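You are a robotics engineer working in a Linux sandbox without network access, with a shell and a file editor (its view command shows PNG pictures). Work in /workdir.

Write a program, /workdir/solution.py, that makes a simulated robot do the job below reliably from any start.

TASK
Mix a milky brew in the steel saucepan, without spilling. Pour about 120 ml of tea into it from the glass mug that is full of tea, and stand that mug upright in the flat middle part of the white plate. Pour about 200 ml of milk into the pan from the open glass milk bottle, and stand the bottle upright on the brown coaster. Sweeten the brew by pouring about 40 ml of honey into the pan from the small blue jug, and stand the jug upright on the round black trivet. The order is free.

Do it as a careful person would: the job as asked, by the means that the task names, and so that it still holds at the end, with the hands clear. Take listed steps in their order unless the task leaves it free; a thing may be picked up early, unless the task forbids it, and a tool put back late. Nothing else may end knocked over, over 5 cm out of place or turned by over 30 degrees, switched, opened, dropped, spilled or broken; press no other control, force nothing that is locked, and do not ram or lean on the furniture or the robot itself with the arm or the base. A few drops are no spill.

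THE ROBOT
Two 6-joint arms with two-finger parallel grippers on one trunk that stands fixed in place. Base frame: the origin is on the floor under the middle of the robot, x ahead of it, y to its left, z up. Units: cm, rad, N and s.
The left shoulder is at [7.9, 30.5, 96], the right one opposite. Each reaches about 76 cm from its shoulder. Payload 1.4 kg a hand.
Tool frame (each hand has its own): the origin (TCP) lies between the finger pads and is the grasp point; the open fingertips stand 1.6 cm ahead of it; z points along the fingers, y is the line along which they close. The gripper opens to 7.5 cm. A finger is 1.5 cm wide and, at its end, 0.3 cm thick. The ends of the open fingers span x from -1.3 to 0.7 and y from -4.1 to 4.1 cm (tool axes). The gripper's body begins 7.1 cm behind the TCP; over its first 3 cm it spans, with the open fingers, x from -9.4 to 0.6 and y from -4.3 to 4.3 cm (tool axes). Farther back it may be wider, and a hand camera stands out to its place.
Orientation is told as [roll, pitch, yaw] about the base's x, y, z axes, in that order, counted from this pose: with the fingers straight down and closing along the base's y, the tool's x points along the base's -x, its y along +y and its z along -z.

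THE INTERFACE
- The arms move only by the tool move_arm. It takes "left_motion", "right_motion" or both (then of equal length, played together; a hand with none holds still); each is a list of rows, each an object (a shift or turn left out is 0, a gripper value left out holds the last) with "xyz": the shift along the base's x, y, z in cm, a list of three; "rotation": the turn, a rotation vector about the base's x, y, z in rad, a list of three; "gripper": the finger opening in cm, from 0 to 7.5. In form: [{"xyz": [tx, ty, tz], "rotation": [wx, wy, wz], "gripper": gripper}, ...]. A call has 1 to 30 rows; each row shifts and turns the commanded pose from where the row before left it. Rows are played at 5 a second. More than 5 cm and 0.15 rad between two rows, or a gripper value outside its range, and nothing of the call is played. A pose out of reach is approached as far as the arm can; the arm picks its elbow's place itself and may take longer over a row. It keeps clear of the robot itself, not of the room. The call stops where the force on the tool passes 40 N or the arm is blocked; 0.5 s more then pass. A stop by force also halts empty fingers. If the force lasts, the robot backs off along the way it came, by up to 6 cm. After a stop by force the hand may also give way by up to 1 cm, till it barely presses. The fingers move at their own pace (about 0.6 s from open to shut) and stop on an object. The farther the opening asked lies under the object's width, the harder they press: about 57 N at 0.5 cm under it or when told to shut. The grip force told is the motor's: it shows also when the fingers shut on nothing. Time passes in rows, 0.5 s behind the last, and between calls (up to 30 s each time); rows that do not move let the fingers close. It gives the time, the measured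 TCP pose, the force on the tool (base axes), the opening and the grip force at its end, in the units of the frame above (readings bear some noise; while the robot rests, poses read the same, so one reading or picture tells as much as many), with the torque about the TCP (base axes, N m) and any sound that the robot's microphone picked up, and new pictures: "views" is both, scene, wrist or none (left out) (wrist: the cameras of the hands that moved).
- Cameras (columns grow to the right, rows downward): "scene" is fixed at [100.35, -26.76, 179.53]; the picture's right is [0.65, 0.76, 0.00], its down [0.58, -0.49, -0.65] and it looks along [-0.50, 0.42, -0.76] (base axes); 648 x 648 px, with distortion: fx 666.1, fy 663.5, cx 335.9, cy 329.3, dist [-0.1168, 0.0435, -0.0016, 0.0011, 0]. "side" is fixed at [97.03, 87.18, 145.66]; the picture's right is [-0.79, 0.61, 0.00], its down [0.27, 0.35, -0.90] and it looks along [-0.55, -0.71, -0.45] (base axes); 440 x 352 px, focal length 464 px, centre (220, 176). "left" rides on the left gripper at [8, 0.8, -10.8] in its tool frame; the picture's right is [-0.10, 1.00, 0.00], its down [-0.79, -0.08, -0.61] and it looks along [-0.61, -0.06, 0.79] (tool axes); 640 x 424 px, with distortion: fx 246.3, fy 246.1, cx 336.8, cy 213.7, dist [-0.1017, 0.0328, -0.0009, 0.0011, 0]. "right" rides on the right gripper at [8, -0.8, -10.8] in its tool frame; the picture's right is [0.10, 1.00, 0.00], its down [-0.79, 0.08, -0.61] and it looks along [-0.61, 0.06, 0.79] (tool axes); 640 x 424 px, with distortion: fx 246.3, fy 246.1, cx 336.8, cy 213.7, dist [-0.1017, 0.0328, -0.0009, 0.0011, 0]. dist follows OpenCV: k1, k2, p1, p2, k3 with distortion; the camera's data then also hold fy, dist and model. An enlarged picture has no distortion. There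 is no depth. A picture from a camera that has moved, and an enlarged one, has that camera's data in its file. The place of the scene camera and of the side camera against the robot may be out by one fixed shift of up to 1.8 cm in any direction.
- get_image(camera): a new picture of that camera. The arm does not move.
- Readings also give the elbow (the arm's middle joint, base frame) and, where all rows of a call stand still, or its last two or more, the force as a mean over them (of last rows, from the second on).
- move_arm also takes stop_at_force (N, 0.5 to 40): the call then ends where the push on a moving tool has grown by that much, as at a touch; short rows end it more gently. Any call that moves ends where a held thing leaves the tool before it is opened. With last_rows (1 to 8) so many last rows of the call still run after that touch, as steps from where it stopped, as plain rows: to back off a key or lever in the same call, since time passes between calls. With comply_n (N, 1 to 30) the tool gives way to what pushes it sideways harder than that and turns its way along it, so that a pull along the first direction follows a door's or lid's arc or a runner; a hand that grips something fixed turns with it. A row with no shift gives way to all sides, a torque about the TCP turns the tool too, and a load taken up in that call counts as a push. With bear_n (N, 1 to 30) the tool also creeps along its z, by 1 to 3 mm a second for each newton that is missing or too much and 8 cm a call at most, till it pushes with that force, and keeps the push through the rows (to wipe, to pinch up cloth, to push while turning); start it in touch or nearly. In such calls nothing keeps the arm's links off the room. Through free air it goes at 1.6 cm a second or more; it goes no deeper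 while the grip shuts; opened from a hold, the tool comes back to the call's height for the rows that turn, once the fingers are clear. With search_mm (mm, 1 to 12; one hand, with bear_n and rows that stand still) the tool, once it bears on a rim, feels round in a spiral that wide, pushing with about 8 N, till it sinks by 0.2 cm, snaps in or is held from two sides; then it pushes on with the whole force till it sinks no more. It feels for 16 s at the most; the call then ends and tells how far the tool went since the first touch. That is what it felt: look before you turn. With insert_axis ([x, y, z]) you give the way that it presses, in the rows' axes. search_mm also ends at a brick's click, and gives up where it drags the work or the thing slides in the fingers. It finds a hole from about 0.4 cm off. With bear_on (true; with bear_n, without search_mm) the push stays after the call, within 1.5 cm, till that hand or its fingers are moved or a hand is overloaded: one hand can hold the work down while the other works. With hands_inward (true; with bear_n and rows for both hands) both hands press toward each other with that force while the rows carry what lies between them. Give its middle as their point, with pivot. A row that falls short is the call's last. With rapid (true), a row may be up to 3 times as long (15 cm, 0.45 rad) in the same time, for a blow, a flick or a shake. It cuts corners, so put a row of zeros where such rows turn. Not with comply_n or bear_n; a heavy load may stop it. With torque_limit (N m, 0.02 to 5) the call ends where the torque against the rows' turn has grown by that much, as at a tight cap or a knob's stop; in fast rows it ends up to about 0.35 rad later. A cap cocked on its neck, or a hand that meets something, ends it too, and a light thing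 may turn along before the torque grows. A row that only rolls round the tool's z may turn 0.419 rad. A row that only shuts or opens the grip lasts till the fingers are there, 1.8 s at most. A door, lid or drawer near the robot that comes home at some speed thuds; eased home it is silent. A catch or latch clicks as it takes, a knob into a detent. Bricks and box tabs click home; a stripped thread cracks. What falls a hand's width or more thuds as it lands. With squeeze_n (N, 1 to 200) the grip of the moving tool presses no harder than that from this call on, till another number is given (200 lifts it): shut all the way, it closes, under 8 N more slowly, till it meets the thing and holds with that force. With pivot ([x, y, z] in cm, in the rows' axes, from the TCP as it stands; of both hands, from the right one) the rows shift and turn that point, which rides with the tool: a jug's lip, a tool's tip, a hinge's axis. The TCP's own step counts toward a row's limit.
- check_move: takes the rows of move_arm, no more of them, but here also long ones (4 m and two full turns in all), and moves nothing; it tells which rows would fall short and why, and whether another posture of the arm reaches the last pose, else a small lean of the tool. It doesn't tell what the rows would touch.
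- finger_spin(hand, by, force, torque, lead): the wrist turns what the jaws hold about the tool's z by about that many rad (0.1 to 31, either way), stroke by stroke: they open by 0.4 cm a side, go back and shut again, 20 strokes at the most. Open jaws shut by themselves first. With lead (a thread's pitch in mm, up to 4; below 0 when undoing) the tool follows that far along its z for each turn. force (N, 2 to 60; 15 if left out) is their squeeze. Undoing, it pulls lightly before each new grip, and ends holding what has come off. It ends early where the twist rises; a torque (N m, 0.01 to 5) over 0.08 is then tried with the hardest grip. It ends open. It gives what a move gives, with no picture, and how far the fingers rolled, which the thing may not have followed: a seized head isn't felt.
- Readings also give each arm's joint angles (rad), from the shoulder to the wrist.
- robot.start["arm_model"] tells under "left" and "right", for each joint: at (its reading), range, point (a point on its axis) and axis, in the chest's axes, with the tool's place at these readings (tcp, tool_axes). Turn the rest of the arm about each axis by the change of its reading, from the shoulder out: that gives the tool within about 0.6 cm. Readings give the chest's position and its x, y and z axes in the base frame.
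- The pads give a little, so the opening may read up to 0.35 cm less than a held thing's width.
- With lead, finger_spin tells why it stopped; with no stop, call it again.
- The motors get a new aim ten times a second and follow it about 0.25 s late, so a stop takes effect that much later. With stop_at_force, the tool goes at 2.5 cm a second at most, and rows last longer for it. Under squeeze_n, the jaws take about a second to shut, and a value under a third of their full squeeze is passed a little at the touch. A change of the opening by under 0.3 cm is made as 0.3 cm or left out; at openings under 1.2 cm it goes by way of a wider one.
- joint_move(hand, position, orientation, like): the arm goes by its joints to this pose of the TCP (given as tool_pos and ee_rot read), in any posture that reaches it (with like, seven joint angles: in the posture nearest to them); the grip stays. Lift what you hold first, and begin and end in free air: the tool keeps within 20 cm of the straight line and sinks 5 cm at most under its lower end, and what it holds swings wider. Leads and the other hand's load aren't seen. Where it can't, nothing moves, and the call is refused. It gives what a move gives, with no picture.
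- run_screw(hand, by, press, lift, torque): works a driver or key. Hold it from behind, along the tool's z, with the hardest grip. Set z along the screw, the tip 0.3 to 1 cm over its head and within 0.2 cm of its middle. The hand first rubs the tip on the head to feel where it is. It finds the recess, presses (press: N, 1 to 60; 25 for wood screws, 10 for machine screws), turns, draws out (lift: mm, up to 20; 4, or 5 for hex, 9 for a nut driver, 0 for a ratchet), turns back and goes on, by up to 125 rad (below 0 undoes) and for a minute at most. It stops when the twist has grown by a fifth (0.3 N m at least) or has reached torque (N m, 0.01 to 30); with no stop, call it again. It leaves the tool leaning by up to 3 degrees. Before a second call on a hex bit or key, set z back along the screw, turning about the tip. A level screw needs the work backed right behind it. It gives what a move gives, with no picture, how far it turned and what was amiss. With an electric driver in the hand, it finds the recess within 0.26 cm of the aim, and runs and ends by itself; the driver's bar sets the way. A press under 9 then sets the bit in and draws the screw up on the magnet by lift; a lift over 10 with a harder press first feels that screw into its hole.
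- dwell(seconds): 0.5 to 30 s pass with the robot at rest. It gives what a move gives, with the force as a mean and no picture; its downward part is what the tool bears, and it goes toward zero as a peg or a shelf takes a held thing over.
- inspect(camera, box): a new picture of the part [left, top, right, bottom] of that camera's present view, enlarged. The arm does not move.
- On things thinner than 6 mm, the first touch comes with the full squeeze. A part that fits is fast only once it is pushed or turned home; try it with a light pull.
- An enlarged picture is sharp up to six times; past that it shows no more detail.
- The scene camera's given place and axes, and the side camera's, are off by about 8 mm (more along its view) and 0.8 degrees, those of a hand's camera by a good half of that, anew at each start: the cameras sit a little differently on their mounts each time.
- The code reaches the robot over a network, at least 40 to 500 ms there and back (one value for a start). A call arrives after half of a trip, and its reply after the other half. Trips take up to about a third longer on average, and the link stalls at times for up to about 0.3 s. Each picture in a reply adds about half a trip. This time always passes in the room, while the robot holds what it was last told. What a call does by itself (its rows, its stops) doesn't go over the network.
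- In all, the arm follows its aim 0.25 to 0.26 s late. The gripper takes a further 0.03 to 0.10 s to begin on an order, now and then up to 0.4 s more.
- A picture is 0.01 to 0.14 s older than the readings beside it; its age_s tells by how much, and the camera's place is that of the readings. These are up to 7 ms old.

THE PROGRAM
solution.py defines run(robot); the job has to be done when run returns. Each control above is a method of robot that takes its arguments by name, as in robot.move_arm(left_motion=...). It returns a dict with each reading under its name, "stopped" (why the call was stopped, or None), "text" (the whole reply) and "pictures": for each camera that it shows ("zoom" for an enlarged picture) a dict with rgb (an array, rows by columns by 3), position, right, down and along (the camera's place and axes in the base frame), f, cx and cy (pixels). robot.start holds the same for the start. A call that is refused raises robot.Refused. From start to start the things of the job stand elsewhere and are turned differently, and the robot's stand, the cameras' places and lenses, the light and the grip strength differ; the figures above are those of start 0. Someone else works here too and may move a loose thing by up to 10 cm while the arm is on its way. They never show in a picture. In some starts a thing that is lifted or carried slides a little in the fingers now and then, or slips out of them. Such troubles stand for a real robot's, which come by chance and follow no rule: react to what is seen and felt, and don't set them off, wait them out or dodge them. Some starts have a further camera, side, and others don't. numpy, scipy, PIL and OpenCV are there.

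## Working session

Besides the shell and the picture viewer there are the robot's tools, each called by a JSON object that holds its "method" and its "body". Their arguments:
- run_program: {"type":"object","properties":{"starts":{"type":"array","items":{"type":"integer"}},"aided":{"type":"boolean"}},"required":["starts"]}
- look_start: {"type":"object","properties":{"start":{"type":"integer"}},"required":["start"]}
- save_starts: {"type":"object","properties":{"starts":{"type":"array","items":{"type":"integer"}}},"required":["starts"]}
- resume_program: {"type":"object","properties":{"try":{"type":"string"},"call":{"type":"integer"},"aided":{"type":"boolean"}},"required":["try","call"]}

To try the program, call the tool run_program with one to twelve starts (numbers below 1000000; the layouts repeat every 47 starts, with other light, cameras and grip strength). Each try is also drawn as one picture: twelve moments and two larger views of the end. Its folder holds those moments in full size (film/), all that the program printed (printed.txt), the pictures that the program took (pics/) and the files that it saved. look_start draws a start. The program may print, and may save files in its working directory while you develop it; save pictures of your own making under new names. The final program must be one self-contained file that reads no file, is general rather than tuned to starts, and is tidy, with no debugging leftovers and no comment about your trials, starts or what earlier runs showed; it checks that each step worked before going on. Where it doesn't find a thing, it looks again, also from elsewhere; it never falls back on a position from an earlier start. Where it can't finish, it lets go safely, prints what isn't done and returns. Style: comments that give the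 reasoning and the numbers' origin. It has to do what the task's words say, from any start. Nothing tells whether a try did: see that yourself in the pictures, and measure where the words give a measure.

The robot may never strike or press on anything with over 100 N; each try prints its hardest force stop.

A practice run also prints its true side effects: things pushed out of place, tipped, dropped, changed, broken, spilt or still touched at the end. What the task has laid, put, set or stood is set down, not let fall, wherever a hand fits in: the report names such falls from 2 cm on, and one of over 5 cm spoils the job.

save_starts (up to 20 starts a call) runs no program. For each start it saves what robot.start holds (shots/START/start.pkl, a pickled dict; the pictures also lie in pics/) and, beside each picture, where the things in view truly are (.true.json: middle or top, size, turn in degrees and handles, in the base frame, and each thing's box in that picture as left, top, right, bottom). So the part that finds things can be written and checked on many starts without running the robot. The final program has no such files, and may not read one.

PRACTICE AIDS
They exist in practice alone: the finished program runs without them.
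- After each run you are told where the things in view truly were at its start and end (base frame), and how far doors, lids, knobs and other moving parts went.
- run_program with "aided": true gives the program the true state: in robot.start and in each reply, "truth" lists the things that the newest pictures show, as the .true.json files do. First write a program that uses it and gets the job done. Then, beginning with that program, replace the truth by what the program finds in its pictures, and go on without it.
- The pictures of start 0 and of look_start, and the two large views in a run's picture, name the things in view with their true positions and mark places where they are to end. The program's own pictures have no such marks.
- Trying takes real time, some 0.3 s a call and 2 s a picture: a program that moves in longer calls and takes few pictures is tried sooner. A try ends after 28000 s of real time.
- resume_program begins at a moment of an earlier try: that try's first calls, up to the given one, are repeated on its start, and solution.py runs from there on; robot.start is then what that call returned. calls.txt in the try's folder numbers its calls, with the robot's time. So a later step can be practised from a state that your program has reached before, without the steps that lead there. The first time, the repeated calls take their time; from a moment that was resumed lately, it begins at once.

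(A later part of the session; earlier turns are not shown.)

```bash
cd /workdir; wc -l src/*.py solution.py; cat src/g_cook.py
```

```text
   114 src/a_head.py
   146 src/b_arm.py
   270 src/c_shapes.py
   426 src/d_vision.py
    89 src/d_x.py
   354 src/e_plan.py
   359 src/f_robot.py
   506 src/g_cook.py
  2219 solution.py
  4483 total


# ---------------------------------------------------------------- the job

CLOSE_SURE = 0.4  # SURE for a hand's camera at close range, where glass shows few edges
ERRANDS = 16      # in all; seven do when nothing goes wrong
TROUBLES = 12     # after so many it gives up
LOOKOUTS = (-8 * DEG, -24 * DEG, 10 * DEG)  # swings of the arm, one after the other if a thing isn't found


class Cook:
    def __init__(self, robot):
        self.arms = {hand: Arm(robot, hand) for hand in SIDE}
        self.eyes = Eyes(robot, self.arms)
        self.things = self.eyes.things
        self.first_places = {}
        self.full, self.left = {}, {}  # what each vessel held before its pour, and holds now, ml
        self.honey_onset = None        # the tilt at which honey came into the jug's spout
        self.poured = set()
        self.sought = set()  # things that a whole survey has not found
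        self.failures = []  # grasps that went wrong
        self.errand = None
        self.origin = self.stand = None  # where its vessel was taken, and where it is taken or put now
        self.setbacks = 0                # since it was taken
        self.loose = 0.0                 # the opening at which it has slid too far

    # ------------------------------------------------------------ getting about

    def fold(self, arm):
        """Takes the arm from its first pose to behind the worktop's edge. The fingers may stand
        close to the things, so they first go straight back at their own height."""
        out = hanging(arm.hand, SIDE[arm.hand] * azimuth_of(arm.pose.p - shoulder(arm.hand))).p
        arm.go(chain(Pose(np.r_[out[:2], arm.pose.p[2]], arm.pose.R), Pose(out, arm.pose.R)))
        arm.go(sweep(arm.hand, arm.aim, hanging(arm.hand, PARKED)))

    def travel(self, arm, end, watch=True):
        """Goes to that pose, and checks after each leg that no one has moved anything."""
        if self.is_parked(arm):
            arm.go(sweep(arm.hand, arm.aim, lookout(arm.hand)))
        mover = arm.mover()
        legs, safe = mover.route(arm.aim, end, self.things, max(0.6 - 0.25 * self.setbacks, 0.1))
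        print("travel", mover.dev, len(legs))  # DEV
        if watch and not safe:
            raise Trouble(f"the {arm.hand} arm finds no clear way")
        for leg in legs:
            opening = arm.opening
            arm.go(leg, 2.4 if arm.vessel is None else 1.6)
            if watch and arm.vessel and abs(arm.opening - opening) > 0.25:
                raise Trouble(f"the {arm.vessel} has slid in the fingers")
            moved = watch and self.eyes.refresh()
            if moved:
                raise Trouble(f"not where it was: {', '.join(moved)}")

    @staticmethod
    def is_parked(arm):
        return np.linalg.norm(arm.aim.p - hanging(arm.hand, PARKED).p) < 8

    def park(self, arm):
        if not self.is_parked(arm):
            self.travel(arm, lookout(arm.hand), watch=False)
            arm.go(sweep(arm.hand, arm.aim, hanging(arm.hand, PARKED)))

    def survey(self):
        """Completes the map, and brings it and all cameras into line with the arms' readings."""
        eyes = self.eyes
        for swing in LOOKOUTS:
            anywhere = swing != LOOKOUTS[0]
            eyes.search_missing("scene", anywhere)
            for arm in self.arms.values():
                arm.go(sweep(arm.hand, arm.aim, lookout(arm.hand, swing)))
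            shifts = [shift for shift in map(eyes.calibrate_hand, self.arms.values()) if shift is not None]
            if shifts:
                eyes.shift_map(-np.mean(shifts, 0) * [1, 1, 0])
            eyes.calibrate_side()
            for camera in eyes.fixed + list(SIDE):
                eyes.search_missing(camera, anywhere)
            for name in self.things:
                if not SHAPES[name].flat and name not in eyes.settled:
                    eyes.face(name, ["scene", *SIDE])
            for arm in self.arms.values():
                self.park(arm)
            if not eyes.missing():
                break
        self.sought = set(eyes.missing())
        self.first_places = {**self.things, **self.first_places}

    # ------------------------------------------------------------ taking

    def aim_at(self, arm, name):
        """Finds the vessel from where the hand will come at it. It stands upright where the map has
        it, so what the hand's camera sees otherwise is the error of the arm's reading."""
        shape, pose, tilt = SHAPES[name], self.things[name], 0.05
        if shape.glass:  # its faint outline tells the lean poorly; the room behind it mostly does better
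            twist, tilt = plumb(self.eyes.wide(arm.hand)), 0.03
            print("plumb", None if twist is None else turn_vector(twist) / DEG)  # DEV
            if twist is not None:
                arm.mend(twist, np.zeros(3))
                tilt = 0.005
        view = self.eyes.close(arm.hand, name, pose, 2.5)
        found, sure = locate(view, shape, pose, 2.5, 0.005 if shape.labels else tilt)
        if shape.labels:
            found, sure = by_labels(view, shape, faced(view, shape, found), 2.0, 15 * DEG, tilt)
        keep("aim", view, name, found, sure=sure)  # DEV
        print("aim", found.p - pose.p, found.R[:2, 2] / DEG, wrap(azimuth_of(found.R[:, 0]) - azimuth_of(pose.R[:, 0])) / DEG, round(sure, 2))  # DEV
        if sure < CLOSE_SURE:
            raise Trouble(f"the {arm.hand} hand doesn't see the {name} before it")
        twist = turn(np.cross(found.R[:, 2], UP))
        arm.mend(twist, pose.p - arm.pose.p - twist @ (found.p - arm.pose.p))
        if name != "mug":  # whose clear handle shows better from above
            self.things[name] = upright(pose.p, azimuth_of(found.R[:, 0]))
            if shape.spout and np.linalg.norm(turn_vector(self.things[name].R @ pose.R.T)) > 8 * DEG:
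                raise Trouble(f"the {name} is turned otherwise than it seemed")

    def home_in(self, arm, name):
        """The same from nearer by, for the shift alone."""
        shape, pose = SHAPES[name], self.things[name]
        view = self.eyes.close(arm.hand, name, pose, 0.8)
        if shape.labels:
            found, sure = by_labels(view, shape, pose, 0.8, 6 * DEG, 0.005)
        else:
            found, sure = follow(view, shape, pose, grid(*[span(0.6, 0.1)] * 3), [0.3] * 3 + [0.01, 0.01, 0.05])
        keep("home", view, name, found, sure=sure)  # DEV
        print("home", found.p - pose.p, found.R[:2, 2] / DEG, round(sure, 2))  # DEV
        if sure < CLOSE_SURE:
            raise Trouble(f"the {arm.hand} hand has lost sight of the {name}")
        arm.mend(np.eye(3), middle_of(shape, pose) - middle_of(shape, found))

    def take(self, grasp):
        arm, name = self.arms[grasp.hand], grasp.vessel
        self.eyes.settled.discard(name)
        stand = best_stand(grasp, self.things[name], self.things, [JOBS[name].mat])
        self.stand, self.origin, self.setbacks = stand, stand.pose, 0
        goal = grasp.mover().tool_for(stand.pose)
        above = goal.shifted(stand.rise * UP)
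        away = slides(above, stand.way).at(0).p - above.p
        self.travel(arm, above.shifted(away))
        arm.settle(0.4)
        self.aim_at(arm, name)
        stops = [(above.shifted(share * away), 0.2) for share in (0.8, 0.4, 0.0)]
        stops += [(goal.shifted(share * stand.rise * UP), 0.12) for share in (0.8, 0.4, 0.0) if stand.rise]
        for stop, within in stops:
            arm.go(stop, 1.0, keep_trim=True)
            arm.settle(within)
            self.home_in(arm, name)
        arm.go(goal, 1.0, keep_trim=True)
        arm.settle()
        self.shut_on(arm, grasp)
        arm.weight = JOBS[name].weight(self.left.get(name))
        arm.go(arm.aim, 0.8)
        arm.go(slides(arm.aim, stand.lift).at(slice(None, None, -1)), 0.8)
        self.see_hold(arm)

    def shut_on(self, arm, grasp):
        """Shuts the fingers. Their opening tells whether they hold the vessel where they should."""
        name, shape = grasp.vessel, SHAPES[grasp.vessel]
        arm.grip(0)
        print("shut", name, arm.opening)  # DEV
        low, high, forward, up = grasp.grip.amiss or (0, 0, 0, 0)
        if low < arm.opening < high:
            arm.grip(OPEN)
            arm.go(arm.aim.shifted(forward * heading(azimuth_of(arm.aim.R[:, 2])) + up * UP), 0.5, keep_trim=True)
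            arm.settle(0.1, 2)
            arm.grip(0)
            print("shut again", name, arm.opening)  # DEV
        self.loose = min(grasp.grip.loose, arm.opening - 0.1)
        if abs(arm.opening - grasp.grip.width) > 0.7:
            raise Trouble(f"the fingers shut to {arm.opening} cm on the {name}")
        hold = arm.pose.inverse() @ self.things.pop(name)
        axis = hold.p + grasp.grip.height * hold.R[:, 2]
        arm.vessel, arm.hold = name, hold.shifted(-axis * [0, 1, 0])  # the pads have centred it
        arm.centre = arm.hold.carry(shape.centre[None])[0]
        self.hold0 = arm.hold  # DEV
        self.see_hold(arm)

    def see_hold(self, arm, gain=0.06):
        """Takes note of how the vessel has slid in the fingers. Gives the picture."""
        shape, view = SHAPES[arm.vessel], self.eyes.wide(arm.hand, arm.vessel)
        name = arm.vessel  # DEV
        arm.hold = self.errand.grasp.grip.mended(arm.hold, arm.opening)
        hold = self.hold0  # DEV
        if shape.labels:
            found, sure = by_labels(view, shape, arm.load(), 1.5, 10 * DEG, 0.025)
            arm.hold = arm.pose.inverse() @ found if sure > CLOSE_SURE else arm.hold
            print("hold", name, arm.hold.p - hold.p, turn_vector(arm.hold.R @ hold.R.T) / DEG, round(sure, 2), arm.opening)  # DEV
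        elif shape.glass:
            arm.hold = arm.hold.shifted(-slid_down(view, shape, arm.load()) * arm.hold.R[:, 2])
            print("hold", name, round((hold.p - arm.hold.p) @ hold.R[:, 2], 2), np.round(slid_down.dev, 2), arm.opening)  # DEV
        else:
            arm.hold = swung(view, shape, arm.pose, arm.hold, gain)
            print("hold", name, arm.hold.p - hold.p, turn_vector(arm.hold.R @ hold.R.T) / DEG, np.round(swung.dev, 2), arm.opening)  # DEV
        arm.centre = arm.hold.carry(shape.centre[None])[0]
        keep("hold", view, name, arm.load(), w=arm.opening, tool=tuple(arm.pose), t=arm.time)  # DEV
        return view

    def sight_load(self, arm):
        """Mends the arm's reading under its load. The room behind a glass vessel tells the hand's lean.
        Each fixed camera tells the vessel's place across its line of sight, to 0.4 cm; the reading
        itself is good to 2 cm, and to 0.6 cm in height."""
        name, shape, aim = arm.vessel, SHAPES[arm.vessel], arm.aim
        view = self.see_hold(arm)
        twist = plumb(self.eyes.screened(view, None)) if shape.glass else None
        print("plumb held", None if twist is None else turn_vector(twist) / DEG)  # DEV
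        if twist is not None:
            arm.mend(twist, np.zeros(3))
        load = arm.load()
        middle, weights, pull = middle_of(shape, load), np.diag(np.array([2.0, 2.0, 0.6]) ** -2), np.zeros(3)
        for camera in self.eyes.fixed:
            if shown(self.eyes.expected(camera, name), shape, load) > 0.4:
                view = self.eyes.close(camera, name, load, 3)
                found, sure = pinpoint(view, shape, load, 2.0, 0.04)
                keep("load " + camera, view, arm.vessel, found, sure=sure, load=tuple(load))  # DEV
                print("load", camera, middle_of(shape, found) - middle, found.R[:2, 2] / DEG, load.R[:2, 2] / DEG, round(sure, 2))  # DEV
                if sure > SURE - 0.1:
                    sight = unit(middle - view.eye)
                    across = (np.eye(3) - np.outer(sight, sight)) / 0.4 ** 2
                    weights, pull = weights + across, pull + across @ (middle_of(shape, found) - middle)
        print("load shift", np.linalg.solve(weights, pull))  # DEV
        arm.mend(np.eye(3), np.linalg.solve(weights, pull))
        arm.go(aim, 0.8, keep_trim=True)

    # ------------------------------------------------------------ pouring

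    def pour(self, arm):
        name = arm.vessel
        self.see_hold(arm)
        grasp = self.errand.grasp._replace(hold=arm.hold)
        pour = plan_pour(grasp, self.things)
        print("pour", name, round(pour.worth, 2))  # DEV
        if pour.worth < -1 or grasp.blind() > 0.75:
            self.take_back()
            raise Trouble(f"held like this, the {name} can't be tilted over the pan with its level in view")
        self.check_hold(arm, pour)
        self.travel(arm, arm.mover().tool_for(pour.vessel_at(pour.tilts[0])))
        arm.settle(0.4)
        self.sight_load(arm)
        try:
            (self.pour_by_level if SHAPES[name].glass else self.pour_honey)(arm, pour)
        except Trouble:
            if arm.vessel:
                self.lean(arm, pour, arm.tilt(), pour.tilts[0])
            raise
        self.poured.add(name)
        amount = self.full.get(name, JOBS[name].usual) - self.left[name]
        print(f"Poured about {amount:.0f} ml of {JOBS[name].liquid}, of {JOBS[name].millilitres} asked.")

    def check_hold(self, arm, pour):
        """Makes sure that the pour can go on with the vessel as it now sits in the fingers."""
        if arm.opening < self.loose or self.errand.grasp._replace(hold=arm.hold).slid() > 2.2:
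            self.take_back()
            raise Trouble(f"the {arm.vessel} has slid too far in the fingers, and is to be taken anew")
        mover = arm.mover()
        if mover.clearance(mover.tool_for(pour.vessel_at(pour.tilts)), self.things) < min(pour.worth, 0) - 1.5:
            raise Trouble(f"the {arm.vessel} has swung in the fingers, and needs another way of pouring")

    def take_back(self):
        """Changes the errand: the vessel is to go back to where it came from."""
        self.errand = self.errand._replace(pours=False, rest_at=self.origin)

    def lean(self, arm, pour, start, end):
        """Tilts the vessel at leisure, within the range in which nothing runs out."""
        arm.go(arm.mover().tool_for(pour.vessel_at(np.linspace(start, end, 9))), 1.8)
        arm.settle(0.4, 3)

    def tip(self, arm, pour, tilts, volume):
        """Tilts the vessel to each of `tilts`, one a row, while it empties down to `volume`."""
        path = arm.mover().tool_for(pour.vessel_at(np.asarray(tilts)))
        weights = np.linspace(arm.weight, JOBS[arm.vessel].weight(volume), len(tilts))
        arm.aim, arm.weight = path.at(-1), weights[-1]
        arm.step_through(arm.commands_for(path, weights))

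    def gauge(self, arm, expected, doubt):
        """What the upright vessel holds, ml, given what it should hold and how doubtful that is."""
        arm.wait(1.0)
        view = self.see_hold(arm)
        volume = liquid_volume(view, SHAPES[arm.vessel], arm.load(), expected, doubt)
        keep("gauge", view, arm.vessel, arm.load(), expected=expected, doubt=doubt, volume=volume)  # DEV
        print("gauge", arm.vessel, round(expected), volume and round(volume), np.round(liquid_volume.dev, 2))  # DEV
        return volume

    def pour_by_level(self, arm, pour):
        """Pours in portions. The vessel's shape tells the tilt that leaves a given amount in it, but
        the hand's true tilt is some degrees off, and a degree is 7 ml of tea or 16 ml of milk. So while
        much is lacking only 60 % of it is poured, and the level after that tells how far off the tilt is."""
        name, shape, job = arm.vessel, SHAPES[arm.vessel], JOBS[arm.vessel]
        tilts = np.arange(110, 30, -0.5) * DEG
        stays = shape.retained(tilts)
        ready, rate, usual = {"mug": (42, 1.5, 2.5), "bottle": (70, 0.8, 4.0)}[name] * np.array(DEG)
        held, bias = self.left.get(name, job.usual), usual
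        self.left[name] = self.gauge(arm, held, 0.25 * job.millilitres if name in self.full else 0.05 * job.usual) or held
        goal = self.full.setdefault(name, self.left[name]) - job.millilitres
        for _ in range(5):
            held = self.left[name]
            if held - goal < 0.08 * job.millilitres:
                break
            expected = held - 0.6 * (held - goal) if held - goal > 0.55 * job.millilitres else goal
            top = np.interp(expected, stays, tilts) + bias
            self.check_hold(arm, pour)
            self.lean(arm, pour, pour.tilts[0], ready)
            self.left[name] = expected
            # A brisk tilt makes a stream that leaves the lip instead of running down the wall.
            brisk = np.r_[np.linspace(ready, top - 10 * rate, 4)[1:], top - rate * np.arange(10)[::-1], top, top]
            self.tip(arm, pour, brisk, expected)
            print("top", name, round(top / DEG, 1), "read", round(np.arccos(arm.load().R[2, 2]) / DEG, 1))  # DEV
            self.tip(arm, pour, top - np.array([4, 11, 18, 25, 30, 33]) * DEG, expected)
            self.lean(arm, pour, top - 33 * DEG, pour.tilts[0])
            self.left[name] = self.gauge(arm, expected, 0.25 * job.millilitres) or expected
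            arm.weight = job.weight(self.left[name])
            bias = top - np.interp(self.left[name], stays, tilts) + 2 * DEG * (held - self.left[name] < 5)
            bias = np.clip(bias, usual - 6 * DEG, usual + 6 * DEG)  # the hand is no farther off than that
        say(name, round(self.full[name]), "->", round(self.full[name] - self.left[name]), "bias", round(bias / DEG, 1), end="; ")  # DEV

    def pour_honey(self, arm, pour):
        """The jug hides its level, and the hand's true tilt is some degrees off. So the jug is tilted a
        degree at a time while the hand's camera watches its spout, and the amount is counted from the
        tilt at which honey comes into it: usually 63.5 degrees. The next 2.2 degrees bring the honey
        over the lip, and each further one lowers the level in the jug by what is 4.8 ml."""
        name, job = arm.vessel, JOBS[arm.vessel]
        beyond, resumed = (2.2 + job.millilitres / 4.8) * DEG, self.honey_onset is not None
        tilt, tilts, tints = 55 * DEG, [], []
        self.check_hold(arm, pour)
        self.lean(arm, pour, pour.tilts[0], tilt)
        while True:
            # The first look takes any better fit, so that the later ones only follow true slides.
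            view = self.see_hold(arm, 0.06 if tilts else 0.0)
            tilts.append(arm.tilt())
            tints.append(spout_tints(view, arm.load()))
            if not resumed:
                self.honey_onset = honey_onset(tilts, tints)
            lack = (self.honey_onset or 63.5 * DEG) + beyond - arm.tilt()
            print("honey", round(tilt / DEG, 1), round(arm.tilt() / DEG, 1), round(np.sort(tints[-1] - tints[0])[-30], 2), round(lack / DEG, 1))  # DEV
            if lack < 0.3 * DEG or tilt >= pour.tilts[-1]:
                break
            tilt += min(lack, DEG)
            self.tip(arm, pour, [tilt] * 2, job.usual)
        arm.wait(6.0)  # till the stream has thinned to drops
        self.left[name] = job.usual - np.clip(job.millilitres - 4.8 * lack / DEG, 0, job.usual)
        if self.honey_onset is None:
            print("No honey showed in the jug's spout, so its amount goes by the usual fill.")
        say("jug onset", self.honey_onset and round(self.honey_onset / DEG, 1), "top", round(arm.tilt() / DEG, 1), end="; ")  # DEV
        self.tip(arm, pour, tilt - np.arange(1, 7) * 4 * DEG, self.left[name])
        arm.wait(2.0)  # the last thread of honey breaks off
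        self.lean(arm, pour, tilt - 24 * DEG, pour.tilts[0])

    # ------------------------------------------------------------ putting down

    def put(self, arm):
        name, job, rest_at = arm.vessel, JOBS[arm.vessel], self.errand.rest_at
        self.see_hold(arm)
        grasp = self.errand.grasp._replace(hold=arm.hold)
        self.stand = stand = plan_on_mat(grasp, self.things) if rest_at is None else best_stand(grasp, rest_at, self.things)
        print("put", name, stand.pose.p, round(stand.worth, 2))  # DEV
        self.travel(arm, slides(grasp.mover().tool_for(stand.pose), stand.lift).at(0))
        arm.settle(0.4)
        self.sight_load(arm)
        goal = arm.mover().tool_for(stand.pose)
        arm.go(chain(slides(goal, stand.lift).at(slice(1, -1)), goal.shifted(0.8 * UP)), 0.8)
        arm.settle(0.25)
        # The hand stops making up for the weight as it sinks, so whatever is below takes it over.
        path, weights = line(arm.aim, goal.shifted(-0.7 * UP), 10), np.linspace(1.3, 0, 10).clip(0, 1) * arm.weight
        arm.aim, arm.weight = path.at(-1), 0.0
        arm.step_through(arm.commands_for(path, weights))
        load = arm.load()
        print("down", load.p - stand.pose.p, load.R[:2, 2] / DEG)  # DEV
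        # A vessel that has slid down in the fingers touches early, and one that has slid up late.
        if not -1.5 < load.p[2] - stand.pose.p[2] < 2.0 + 0.5 * self.setbacks:
            arm.weight = job.weight(self.left.get(name))
            raise Trouble(f"the {name} came down {load.p[2] - stand.pose.p[2]:.1f} cm off the height of its place")
        arm.go(arm.pose, 0.5)
        self.things[name] = upright(np.r_[load.p[:2], stand.pose.p[2]], azimuth_of(load.R[:, 0]))
        arm.vessel = None
        self.withdraw(arm)
        self.eyes.confirm(name)
        if self.on_mat(name):
            self.eyes.settled.add(name)

    def withdraw(self, arm):
        """Opens the hand, draws it off the way that was planned for this grip, and parks the arm."""
        arm.weight = 0.0
        arm.grip(OPEN)
        above = arm.aim.shifted(self.stand.rise * UP)
        arm.go(slides(above, self.stand.way).at(slice(None, None, -1)), 1.0)
        self.park(arm)

    # ------------------------------------------------------------ the course of the job

    def on_mat(self, name):
        job = JOBS[name]
        return (name in self.things and job.mat in self.things and name not in self.eyes.missed
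                and np.hypot(*(self.things[name].p - self.things[job.mat].p)[:2]) < job.leeway + 2.0)

    def unfinished(self):
        return [name for name in JOBS if name not in self.poured or not self.on_mat(name)]

    def preference(self, grasp):
        """What counts for a grasp besides room: that it hasn't failed."""
        return -0.3 * sum(other.hand == grasp.hand and np.allclose(other.hold.R, grasp.hold.R) for other in self.failures)

    def plan(self, name, things):
        # The strip of worktop that the jug first stands in is bare, and so are the vessels' first places.
        spots = [pose.p * [1, 1, 0] + COUNTER * UP for name, pose in self.first_places.items() if name in JOBS]
        strip = self.first_places.get("jug", things[name]).p + grid([0], span(24, 6), [0])
        return plan_errand(name, things, name not in self.poured, np.vstack([strip, *spots]), self.preference)

    def choose(self):
        """The next errand: in the order of JOBS, unless the first vessel is hemmed in, and would be
        less so with another one on its mat already."""
        names = [name for name in self.unfinished() if not {name, "pan", JOBS[name].mat} & set(self.eyes.missing())]
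        options = []
        for name in names:
            errand = self.plan(name, self.things)
            worth = errand.tightest()
            if options:
                later = {**self.things, name: plan_on_mat(errand.grasp, self.things).pose}
                worth = min(worth, self.plan(names[0], later).tightest()) - 0.2
            print("errand", name, round(errand.worth, 2), round(worth, 2), errand.grasp.hand, errand.grasp.grip.height, errand.pours, errand.rest_at and errand.rest_at.p)  # DEV
            options.append((worth, errand))
            if worth > 0.5:
                break
        feasible = [option for option in options if option[1].tightest() > -0.9]
        return max(feasible, key=lambda option: option[0])[1] if feasible else None

    def holder(self):
        return next((arm for arm in self.arms.values() if arm.vessel), None)

    def recover(self):
        """After trouble, a vessel that is still held stays so, but after the third setback, or if
        something isn't found again, it is to go back. Empty hands draw off, and the map is made anew."""
        if self.holder():
            self.setbacks += 1
            for camera in self.eyes.fixed:
                self.eyes.search_missing(camera)
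            if self.setbacks > 2 or self.eyes.missed:
                self.take_back()
            return
        name = None
        if self.errand:
            arm, name = self.arms[self.errand.grasp.hand], self.errand.grasp.vessel
            if arm.lost:  # it is looked for below where it was
                load, arm.lost = arm.lost[1], None
                self.things[name] = upright(np.r_[load.p[:2], self.eyes.height_at(name, load.p)], azimuth_of(load.R[:, 0]))
            self.failures.append(self.errand.grasp)
            if arm.opening < OPEN - 0.3 or (name in self.things and np.hypot(*(self.things[name].p - arm.pose.p)[:2]) < 6):
                self.withdraw(arm)
        for arm in self.arms.values():
            if self.eyes.missing() and not self.is_parked(arm):
                arm.go(arm.aim.shifted(max(lookout(arm.hand).p[2] - arm.aim.p[2], 0) * UP))  # above whatever is lost
            self.park(arm)
        if name in self.things:
            self.eyes.confirm(name)
        self.eyes.refresh()
        self.survey()

    def run_errand(self):
        """Carries on with the vessel in hand, or takes the next. Tells whether there was one."""
        arm = self.holder()
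        if arm is None:
            self.eyes.refresh()
            # What was sought in vain is looked for again when all else is done.
            self.errand = self.choose() if self.sought.issuperset(self.eyes.missing()) else None
            if self.errand is None and self.eyes.missing():
                self.survey()
                self.errand = self.choose()
            if self.errand is None:
                return False
            arm = self.arms[self.errand.grasp.hand]
            self.take(self.errand.grasp)
        if self.errand.pours and arm.vessel not in self.poured:
            self.pour(arm)
        self.put(arm)
        return True

    def begin(self):
        for arm in self.arms.values():
            self.fold(arm)
        self.survey()

    def work(self):
        prepare, errands, troubles = self.begin, 0, 0
        while (errands < ERRANDS and troubles < TROUBLES) or (self.holder() and troubles < TROUBLES + 4):
            if troubles >= TROUBLES:
                self.take_back()
            try:
                if prepare:
                    prepare()
                prepare = None
                if not self.run_errand():
                    break
                errands += 1
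            except Trouble as trouble:
                print(f"Trouble: {trouble}.")
                say("Trouble:", trouble)  # DEV
                prepare, troubles = self.recover, troubles + 1
        self.report()

    def report(self):
        for name in self.eyes.missing():
            print(f"Not found: the {name}.")
        for name, job in JOBS.items():
            if name not in self.poured:
                print(f"Not done: pouring {job.millilitres} ml of {job.liquid} from the {name}.")
            if not self.on_mat(name):
                print(f"Not done: standing the {name} on the {job.mat}.")


def run(robot):
    Cook(robot).work()
```

```bash
cd /workdir; cat src/f_robot.py
```

```text
# ---------------------------------------------------------------- driving the arms

EMPTY = 4.8   # fingers that have shut farther than this have lost their grip on any of the vessels
LEVER = 17.0  # a turn of the hand counts as the way of a point this far from its axis, cm


def gap_between(a, b):
    """The shift and the turn (a rotation vector) that lead from pose `a` to pose `b`."""
    return b.p - a.p, turn_vector(b.R @ np.swapaxes(a.R, -1, -2))


class Arm:
    """One arm. Its joints are soft: a full bottle pulls the hand down by 6 cm. So each joint is
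    commanded beyond its aim, by what the load will bend it and by a trim for its friction.
    `reading` and `command` are in the robot's terms; `pose` and `aim` are mended by what the
    hand's camera has shown of the reading's error."""

    def __init__(self, robot, hand):
        self.robot, self.hand = robot, hand
        self.offset, self.skew = np.zeros(3), np.eye(3)  # that error: base frame, tool frame
        self.read(robot.start)
        self.aim = self.command = self.pose
        self.vessel = self.hold = self.lost = None  # `lost`: a vessel that slipped out, and its last pose
        self.weight, self.centre = 0.0, np.zeros(3)  # the load that the command allows for (N, tool frame)
        self.trim = np.zeros((2, 3))  # a shift and a turn

    def read(self, reply):
        axes = Rotation.from_euler("xyz", reply[f"{self.hand}_ee_rot"]).as_matrix() @ np.diag([-1.0, 1.0, -1.0])
        self.reading = Pose(np.array(reply[f"{self.hand}_tool_pos"], float), axes)
        self.opening = reply[f"{self.hand}_grip_width"]
        self.time = reply["time_s"]  # DEV

    @property
    def pose(self):
        return Pose(self.reading.p + self.offset, self.reading.R @ self.skew)

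    def mend(self, twist, shift):
        """Takes note that the hand is truly turned by `twist` and shifted by `shift` from its pose."""
        own = turn(turn_vector(twist) @ self.pose.R)
        self.offset, self.skew = self.offset + shift, self.skew @ own
        self.aim = Pose(self.aim.p + shift, self.aim.R @ own)

    def mover(self):
        return Mover(self.hand, self.vessel, self.hold, self.opening)

    def load(self):
        """The held vessel's pose."""
        return self.pose @ self.hold

    def tilt(self):
        """The held vessel's angle from upright."""
        return float(np.arccos(min(self.load().R[2, 2], 1)))

    def angles(self, tool):
        return joint_angles(self.hand, Pose(tool.p - self.offset, tool.R @ self.skew.T))

    def commands_for(self, path, weights):
        path = Pose(path.p + self.trim[0], turn(self.trim[1]) @ path.R)
        angles = self.angles(path) - np.asarray(weights)[..., None] * sag(self.hand, path, self.centre)
        place = tool_pose(self.hand, angles).p
        for _ in range(5):  # at the wrist's limit, the hand's place goes before its lean
            angles[..., 3] -= 0.4 * (angles[..., 3] - angles[..., 3].clip(*0.99 * LIMITS[:, 3]))
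            angles = joint_angles(self.hand, Pose(place, tool_pose(self.hand, angles).R))
        angles[..., 2] = np.maximum(angles[..., 2], FOREARM_BEND + 0.1)  # the elbow never quite straight
        return tool_pose(self.hand, np.clip(angles, LIMITS[0] + 0.005, LIMITS[1] - 0.005))

    def start_afresh(self):
        """Takes the command to be what holds the hand where it is."""
        self.trim = np.zeros((2, 3))
        self.command = self.commands_for(self.pose, self.weight)

    def play(self, rows):
        try:
            reply = self.robot.move_arm(**{f"{self.hand}_motion": rows})
        except self.robot.Refused as refusal:
            raise Trouble(f"the {self.hand} arm refused a move: {refusal}") from None
        self.read(reply)
        stopped = reply["stopped"] or ""
        if self.vessel and (self.opening < EMPTY or "left the tool" in stopped):
            self.lost, self.vessel, self.weight = (self.vessel, self.load()), None, 0.0
        if stopped or "out of reach" in reply["text"]:  # either way the robot has cut the command short
            self.start_afresh()
        if stopped or self.lost:
            self.aim = self.pose
            raise Trouble(f"the {self.lost[0]} slipped out of the {self.hand} hand" if self.lost else stopped)

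    def step_through(self, commands):
        """Plays one row for each of the commands. The robot rounds rows, so that is done here
        already, and each row makes up for the rounding of the last.
        The robot takes itself for blocked if a call ends some 7 cm from its command. Friction holds a
        quarter of the load, so where the arm gives over 4.4 cm, the command is let down by that share."""
        rows, commands = [], chain(commands)
        last = commands.at(-1)
        eased = tool_pose(self.hand, joint_angles(self.hand, last) + self.weight / 4 * sag(self.hand, last, self.centre))
        if np.linalg.norm(eased.p - last.p) > 4.4 / 4:
            commands = chain(commands, last, eased)
        for command in zip(*commands):
            shift, twist = gap_between(self.command, Pose(*command))
            shift *= min(1, 4.9 / (np.linalg.norm(shift) + 1e-9))
            twist *= min(1, 0.148 / (np.linalg.norm(twist) + 1e-9))
            shift, twist = shift.round(2), twist.round(4)
            rows.append({"xyz": shift.tolist(), "rotation": twist.tolist()})
            self.command = Pose(self.command.p + shift, turn(twist) @ self.command.R)
        self.play(rows)

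    def drive(self, commands, pace):
        """Takes the command along a path at up to `pace` cm a row, easing in and out of each call."""
        path = chain(self.command, commands)
        shifts, turns = gap_between(path.at(slice(-1)), path.at(slice(1, None)))
        steps = np.maximum(np.linalg.norm(shifts, axis=1), LEVER * np.linalg.norm(turns, axis=1)) + 1e-6
        run = np.r_[0, np.cumsum(steps)]
        axes_at = Slerp(run, Rotation.from_matrix(path.R))
        stops = np.linspace(0, run[-1], int(run[-1] / (24 * pace)) + 2)
        for begin, end in zip(stops, stops[1:]):
            count = int((end - begin) / pace) + 4
            speeds = np.minimum(np.minimum(np.arange(count), np.arange(count)[::-1]) + 0.5, 3)
            at = np.minimum(begin + (end - begin) * np.cumsum(speeds) / speeds.sum(), run[-1])
            self.step_through(Pose(np.stack([np.interp(at, run, column) for column in path.p.T], -1),
                                   axes_at(at).as_matrix()))

    def go(self, path, pace=2.4, keep_trim=False):
        """Moves the hand along a path of poses. The trim only holds for the last direction."""
        path = chain(path)
        self.aim, self.trim = path.at(-1), self.trim * keep_trim
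        self.drive(self.commands_for(path, self.weight), pace)

    def settle(self, within=0.2, tries=4):
        """Trims the command until the hand reads its aim. Friction takes up to 3.5 cm and 4.5 degrees."""
        for _ in range(tries):
            missing = np.array(gap_between(self.pose, self.aim))
            if (np.linalg.norm(missing, axis=1) * [1, LEVER / 1.5]).max() < within:
                return
            trim = self.trim + 0.9 * missing
            self.trim = trim / np.maximum(np.linalg.norm(trim, axis=1) / [4.5, 6 * DEG], 1)[:, None]
            self.go(self.aim, 1.0, keep_trim=True)
        missing = np.linalg.norm(self.aim.p - self.pose.p)
        if missing > 2.0:
            self.go(self.pose, 1.0)
            raise Trouble(f"the {self.hand} hand stays {missing:.1f} cm short of its aim")

    def grip(self, opening):
        self.play([{"gripper": float(opening)}, {}, {}, {}])

    def wait(self, seconds):
        self.read(self.robot.dwell(seconds=seconds))


# ---------------------------------------------------------------- looking

SURE = 0.7  # from this verdict of judge on, a thing counts as found; bare worktop gets under 0.4


def thing_screens(name, pose):
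    """Balls that hide what the thing hides."""
    balls = SHAPES[name].balls
    return placed(balls + [0, 0, 0, 1.0] * (balls[:, 3:] == 0), pose)


class Eyes:
    """Takes pictures, with the cameras' errors mended and what hides things marked, and keeps
    the map `things`: the pose of each thing that stands on the worktop."""

    def __init__(self, robot, arms):
        self.robot, self.arms, self.things = robot, arms, {}
        self.settled = set()  # vessels that have been seen on their mats
        self.missed = set()   # things that no longer show where the map has them
        self.first = dict(robot.start["pictures"])
        self.fixed = ["scene"]  # the fixed cameras that agree with the map
        self.mends = {name: upright(np.zeros(3)) for name in self.first}  # a hand's is in its tool frame
        self.whites = {name: worktop_tone(View(picture)) for name, picture in self.first.items() if name not in arms}
        self.first_readings = {hand: arm.reading for hand, arm in arms.items()}

    def _view(self, camera, picture, about, reading=None):
        mend = self.mends[camera]
        if camera in self.arms:
            mend = self.arms[camera].pose @ mend @ (reading or self.arms[camera].reading).inverse()
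        view = View(picture, mend)
        view.white = self.whites.get(camera, view.white)
        return self.screened(view, about)

    def screened(self, view, about):
        """The view with all that may hide the thing `about` marked."""
        screens = [arm_screens(hand, arm.pose, arm.opening) for hand, arm in self.arms.items()]
        solid = dict(self.things, **{arm.vessel: arm.load() for arm in self.arms.values() if arm.vessel})
        screens += [thing_screens(name, pose) for name, pose in solid.items() if name != about and not SHAPES[name].flat]
        screens, view = np.vstack(screens), copy.copy(view)
        # A camera can't be hidden by its own housing and stalk.
        view.screens = screens[np.linalg.norm(screens[:, :3] - view.eye, axis=1) > screens[:, 3] + 2.5]
        return view

    def expected(self, camera, about=None):
        """The camera as it stands now, without taking a picture: to tell what it would see."""
        return self._view(camera, self.first[camera], about, self.first_readings.get(camera))

    def shows(self, camera, name):
        return shown(self.expected(camera, name), SHAPES[name], self.things[name])

    def wide(self, camera, about=None):
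        return self._view(camera, self.robot.get_image(camera=camera)["pictures"][camera], about)

    def close(self, camera, name, pose, margin, turned=False):
        """An enlarged picture of the thing at that pose, however it is `turned`, with `margin` cm round it."""
        points = (pose @ upright(np.zeros(3), AZIMUTHS * turned)).carry(SHAPES[name].balls[:, :3]).reshape(-1, 3)
        points = (points + margin * np.vstack([np.eye(3), -np.eye(3)])[:, None]).reshape(-1, 3)
        reply = self.robot.inspect(camera=camera, box=self.expected(camera).box_round(points))
        return self._view(camera, reply["pictures"]["zoom"], name)

    def height_at(self, name, place):
        """The height at which the thing stands there: a vessel may stand on its mat."""
        job = JOBS.get(name)
        if job and job.mat in self.things and np.hypot(*(place - self.things[job.mat].p)[:2]) < SHAPES[job.mat].width:
            return COUNTER + job.seat
        return COUNTER

    def verify(self, camera, name, guess, across, anew=False):
        """The thing's pose by an enlarged picture, and how sure that is. A mug that is found `anew`
        has to show tea: an empty one of the same make stands about too."""
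        view, shape = self.close(camera, name, guess, across + 1, True), SHAPES[name]
        pose, sure = pinpoint(view, shape, guess, across, 0.015, turned=name != "mug")  # whose handle is too faint
        if anew and name == "mug":
            sure += np.clip(tea_tint(view, pose) - 0.7, -0.4, 0.1)
        keep("verify " + camera, view, name, pose, sure=sure)  # DEV
        return stood(view, shape, pose, self.height_at(name, pose.p)), sure

    def search(self, view, camera, name, around=None):
        """Looks for the thing all over the worktop within reach, or up to 12 cm `around` a pose.
        The likeliest places in the wide picture are checked in enlarged ones. Gives its pose or None."""
        view, best = self.screened(view, name), (None, SURE)
        places = grid([40, 54, 68, 82], np.arange(-63, 78, 14), [COUNTER])
        if around is not None:
            places = grid([-6.5, 6.5], [-6.5, 6.5], [COUNTER]) + around.p * [1, 1, 0]
        tiles = [upright(place, 0.0 if around is None else azimuth_of(around.R[:, 0])) for place in places]
        others = without(self.things, name, *[job.mat for vessel, job in JOBS.items() if vessel == name],
                         *[vessel for vessel, job in JOBS.items() if job.mat == name])
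        for guess in candidates(view, SHAPES[name], tiles, grid(span(7, 0.5), span(7, 0.5), [0]), 0.3, 4, others):
            if shown(view, SHAPES[name], guess) > 0.4:
                best = max(best, self.verify(camera, name, guess, 1.5, anew=True), key=lambda pair: pair[1])
            if best[1] > SURE + 0.2:
                break
        return best[0]

    def missing(self):
        """The things that stand out most come first, as each one found rules its place out."""
        held = [arm.vessel for arm in self.arms.values()]
        return [name for name in ("trivet", "plate", "pan", "jug", "bottle", "coaster", "mug")
                if name in self.missed or (name not in self.things and name not in held)]

    def search_missing(self, camera, anywhere=False):
        """A thing that has been moved is sought near its old place, unless it may be `anywhere`."""
        view = self.wide(camera) if self.missing() else None
        for name in self.missing():
            found = self.search(view, camera, name, None if anywhere else self.things.get(name))
            if found is not None:
                self.things[name] = found
                self.missed.discard(name)

    def resected(self, view, tilt):
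        """The turn and shift by which the view's camera is truly off, going by the things on the map."""
        seen = {}
        for name, pose in self.things.items():
            own = self.screened(view, name)
            if shown(own, SHAPES[name], pose) > 0.4:
                found, sure = locate(own, SHAPES[name], pose, 6, tilt)
                if sure > SURE:
                    seen[name] = found
        print("resect by", list(seen))  # DEV
        keep("resect", view, None, None, seen={n: tuple(p) for n, p in seen.items()}, things={n: tuple(p) for n, p in self.things.items()})  # DEV
        return resect(view, seen, self.things) if len(seen) >= 3 else None

    def calibrate_hand(self, arm):
        """Mends the camera's mount by the fingers and the hand's axes by the things. Gives the
        shift of the map against the arm's reading, or None if too few things are in view."""
        arm.mend(arm.reading.R @ arm.pose.R.T, -arm.offset)
        self.mends[arm.hand] = upright(np.zeros(3))
        picture = self.robot.get_image(camera=arm.hand)["pictures"][arm.hand]
        self.whites[arm.hand] = worktop_tone(self._view(arm.hand, picture, None))
        self.mends[arm.hand] = mount_error(View(picture), arm.pose)
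        view = self._view(arm.hand, picture, None)
        error = self.resected(view, 0.05)
        if error is None:
            return None
        twist, shift = error
        print("hand", arm.hand, turn_vector(twist) / DEG, shift, view.eye - arm.pose.p)  # DEV
        arm.mend(twist, shift + (np.eye(3) - twist) @ (view.eye - arm.pose.p))
        return shift

    def calibrate_side(self):
        if "side" in self.first and "side" not in self.fixed:
            view = self.wide("side")
            error = self.resected(view, 0.015)
            if error is not None:
                twist, shift = error
                self.mends["side"] = Pose(view.eye + shift - twist @ view.eye, twist)
                self.fixed.append("side")

    def shift_map(self, by):
        for name, pose in self.things.items():
            self.things[name] = pose.shifted(by)
        for camera in self.fixed:
            self.mends[camera] = self.mends[camera].shifted(by)
        for arm in self.arms.values():
            arm.mend(np.eye(3), by)

    def face(self, name, cameras):
        """Settles how the thing is turned. Glass may mislead one view, so the views' scores are summed."""
        shape, pose = SHAPES[name], self.things[name]
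        turns = all_round(shape)
        scores = np.zeros(len(turns))
        for camera in cameras:
            if self.shows(camera, name) > 0.4:
                view = self.close(camera, name, pose, 2.5, True)
                found, sure = locate(view, shape, pose, 1.5, 0.015)
                if sure > SURE - 0.15:
                    scores += turn_scores(view, shape, Pose(found.p, pose.R), turns)
        self.things[name] = pose @ upright(np.zeros(3), turns[scores.argmax()])

    def confirm(self, name):
        """Looks at where a vessel that was just put down truly stands."""
        for camera in self.fixed:
            if self.shows(camera, name) > 0.4:
                found, sure = self.verify(camera, name, self.things[name], 2.0)
                print("confirm", name, camera, found.p - self.things[name].p, wrap(azimuth_of(found.R[:, 0]) - azimuth_of(self.things[name].R[:, 0])) / DEG, round(sure, 2))  # DEV
                if sure > SURE - 0.15:
                    self.things[name] = found
                    return

    def refresh(self):
        """Checks the map against the fixed cameras. Gives the things that aren't where they were."""
        views, changed = {}, []
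        for name, pose in list(self.things.items()):
            shares = {camera: self.shows(camera, name) for camera in self.fixed}
            camera = next((camera for camera in shares if shares[camera] > 0.5), "scene")
            if shares[camera] < 0.35 or name in self.settled | self.missed:
                continue
            views[camera] = views.get(camera) or self.wide(camera)
            view = self.screened(views[camera], name)
            found, sure = follow(view, SHAPES[name], pose, grid(span(1, 0.1), span(1, 0.1), [0]),
                                 [0.2, 0.2, 0.01, 0.005, 0.005, 0.03], details=not SHAPES[name].glass)
            if sure > SURE and aside(view, found.p, pose.p) < 0.6:
                continue
            print("doubt", name, camera, round(sure, 2), found.p - pose.p, round(self.shows(camera, name), 2))  # DEV
            found, sure = self.verify(camera, name, pose, 1.5)
            if sure < SURE - 0.1:
                # A thing that is faintly there, or that an arm may hide, stays unless it shows somewhere else.
                found = self.search(view, camera, name, pose)
                view.screens = view.screens + [0, 0, 0, 2.5]
                found = found or (pose if sure > 0.45 or shown(view, SHAPES[name], pose) < 0.6 else None)
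            print("  found", found and (found.p - pose.p, round(wrap(azimuth_of(found.R[:, 0]) - azimuth_of(pose.R[:, 0])) / DEG)), round(sure, 2))  # DEV
            handle_shows = name == "pan" and shares[camera] > 0.85  # half hidden, other edges pass for it
            if found is None:
                self.missed.add(name)
            elif aside(view, found.p, pose.p) > 1.0 or (handle_shows and found.R[:, 0] @ pose.R[:, 0] < np.cos(5 * DEG)):
                self.things[name] = found
            else:
                continue
            changed.append(name)
        return changed
```

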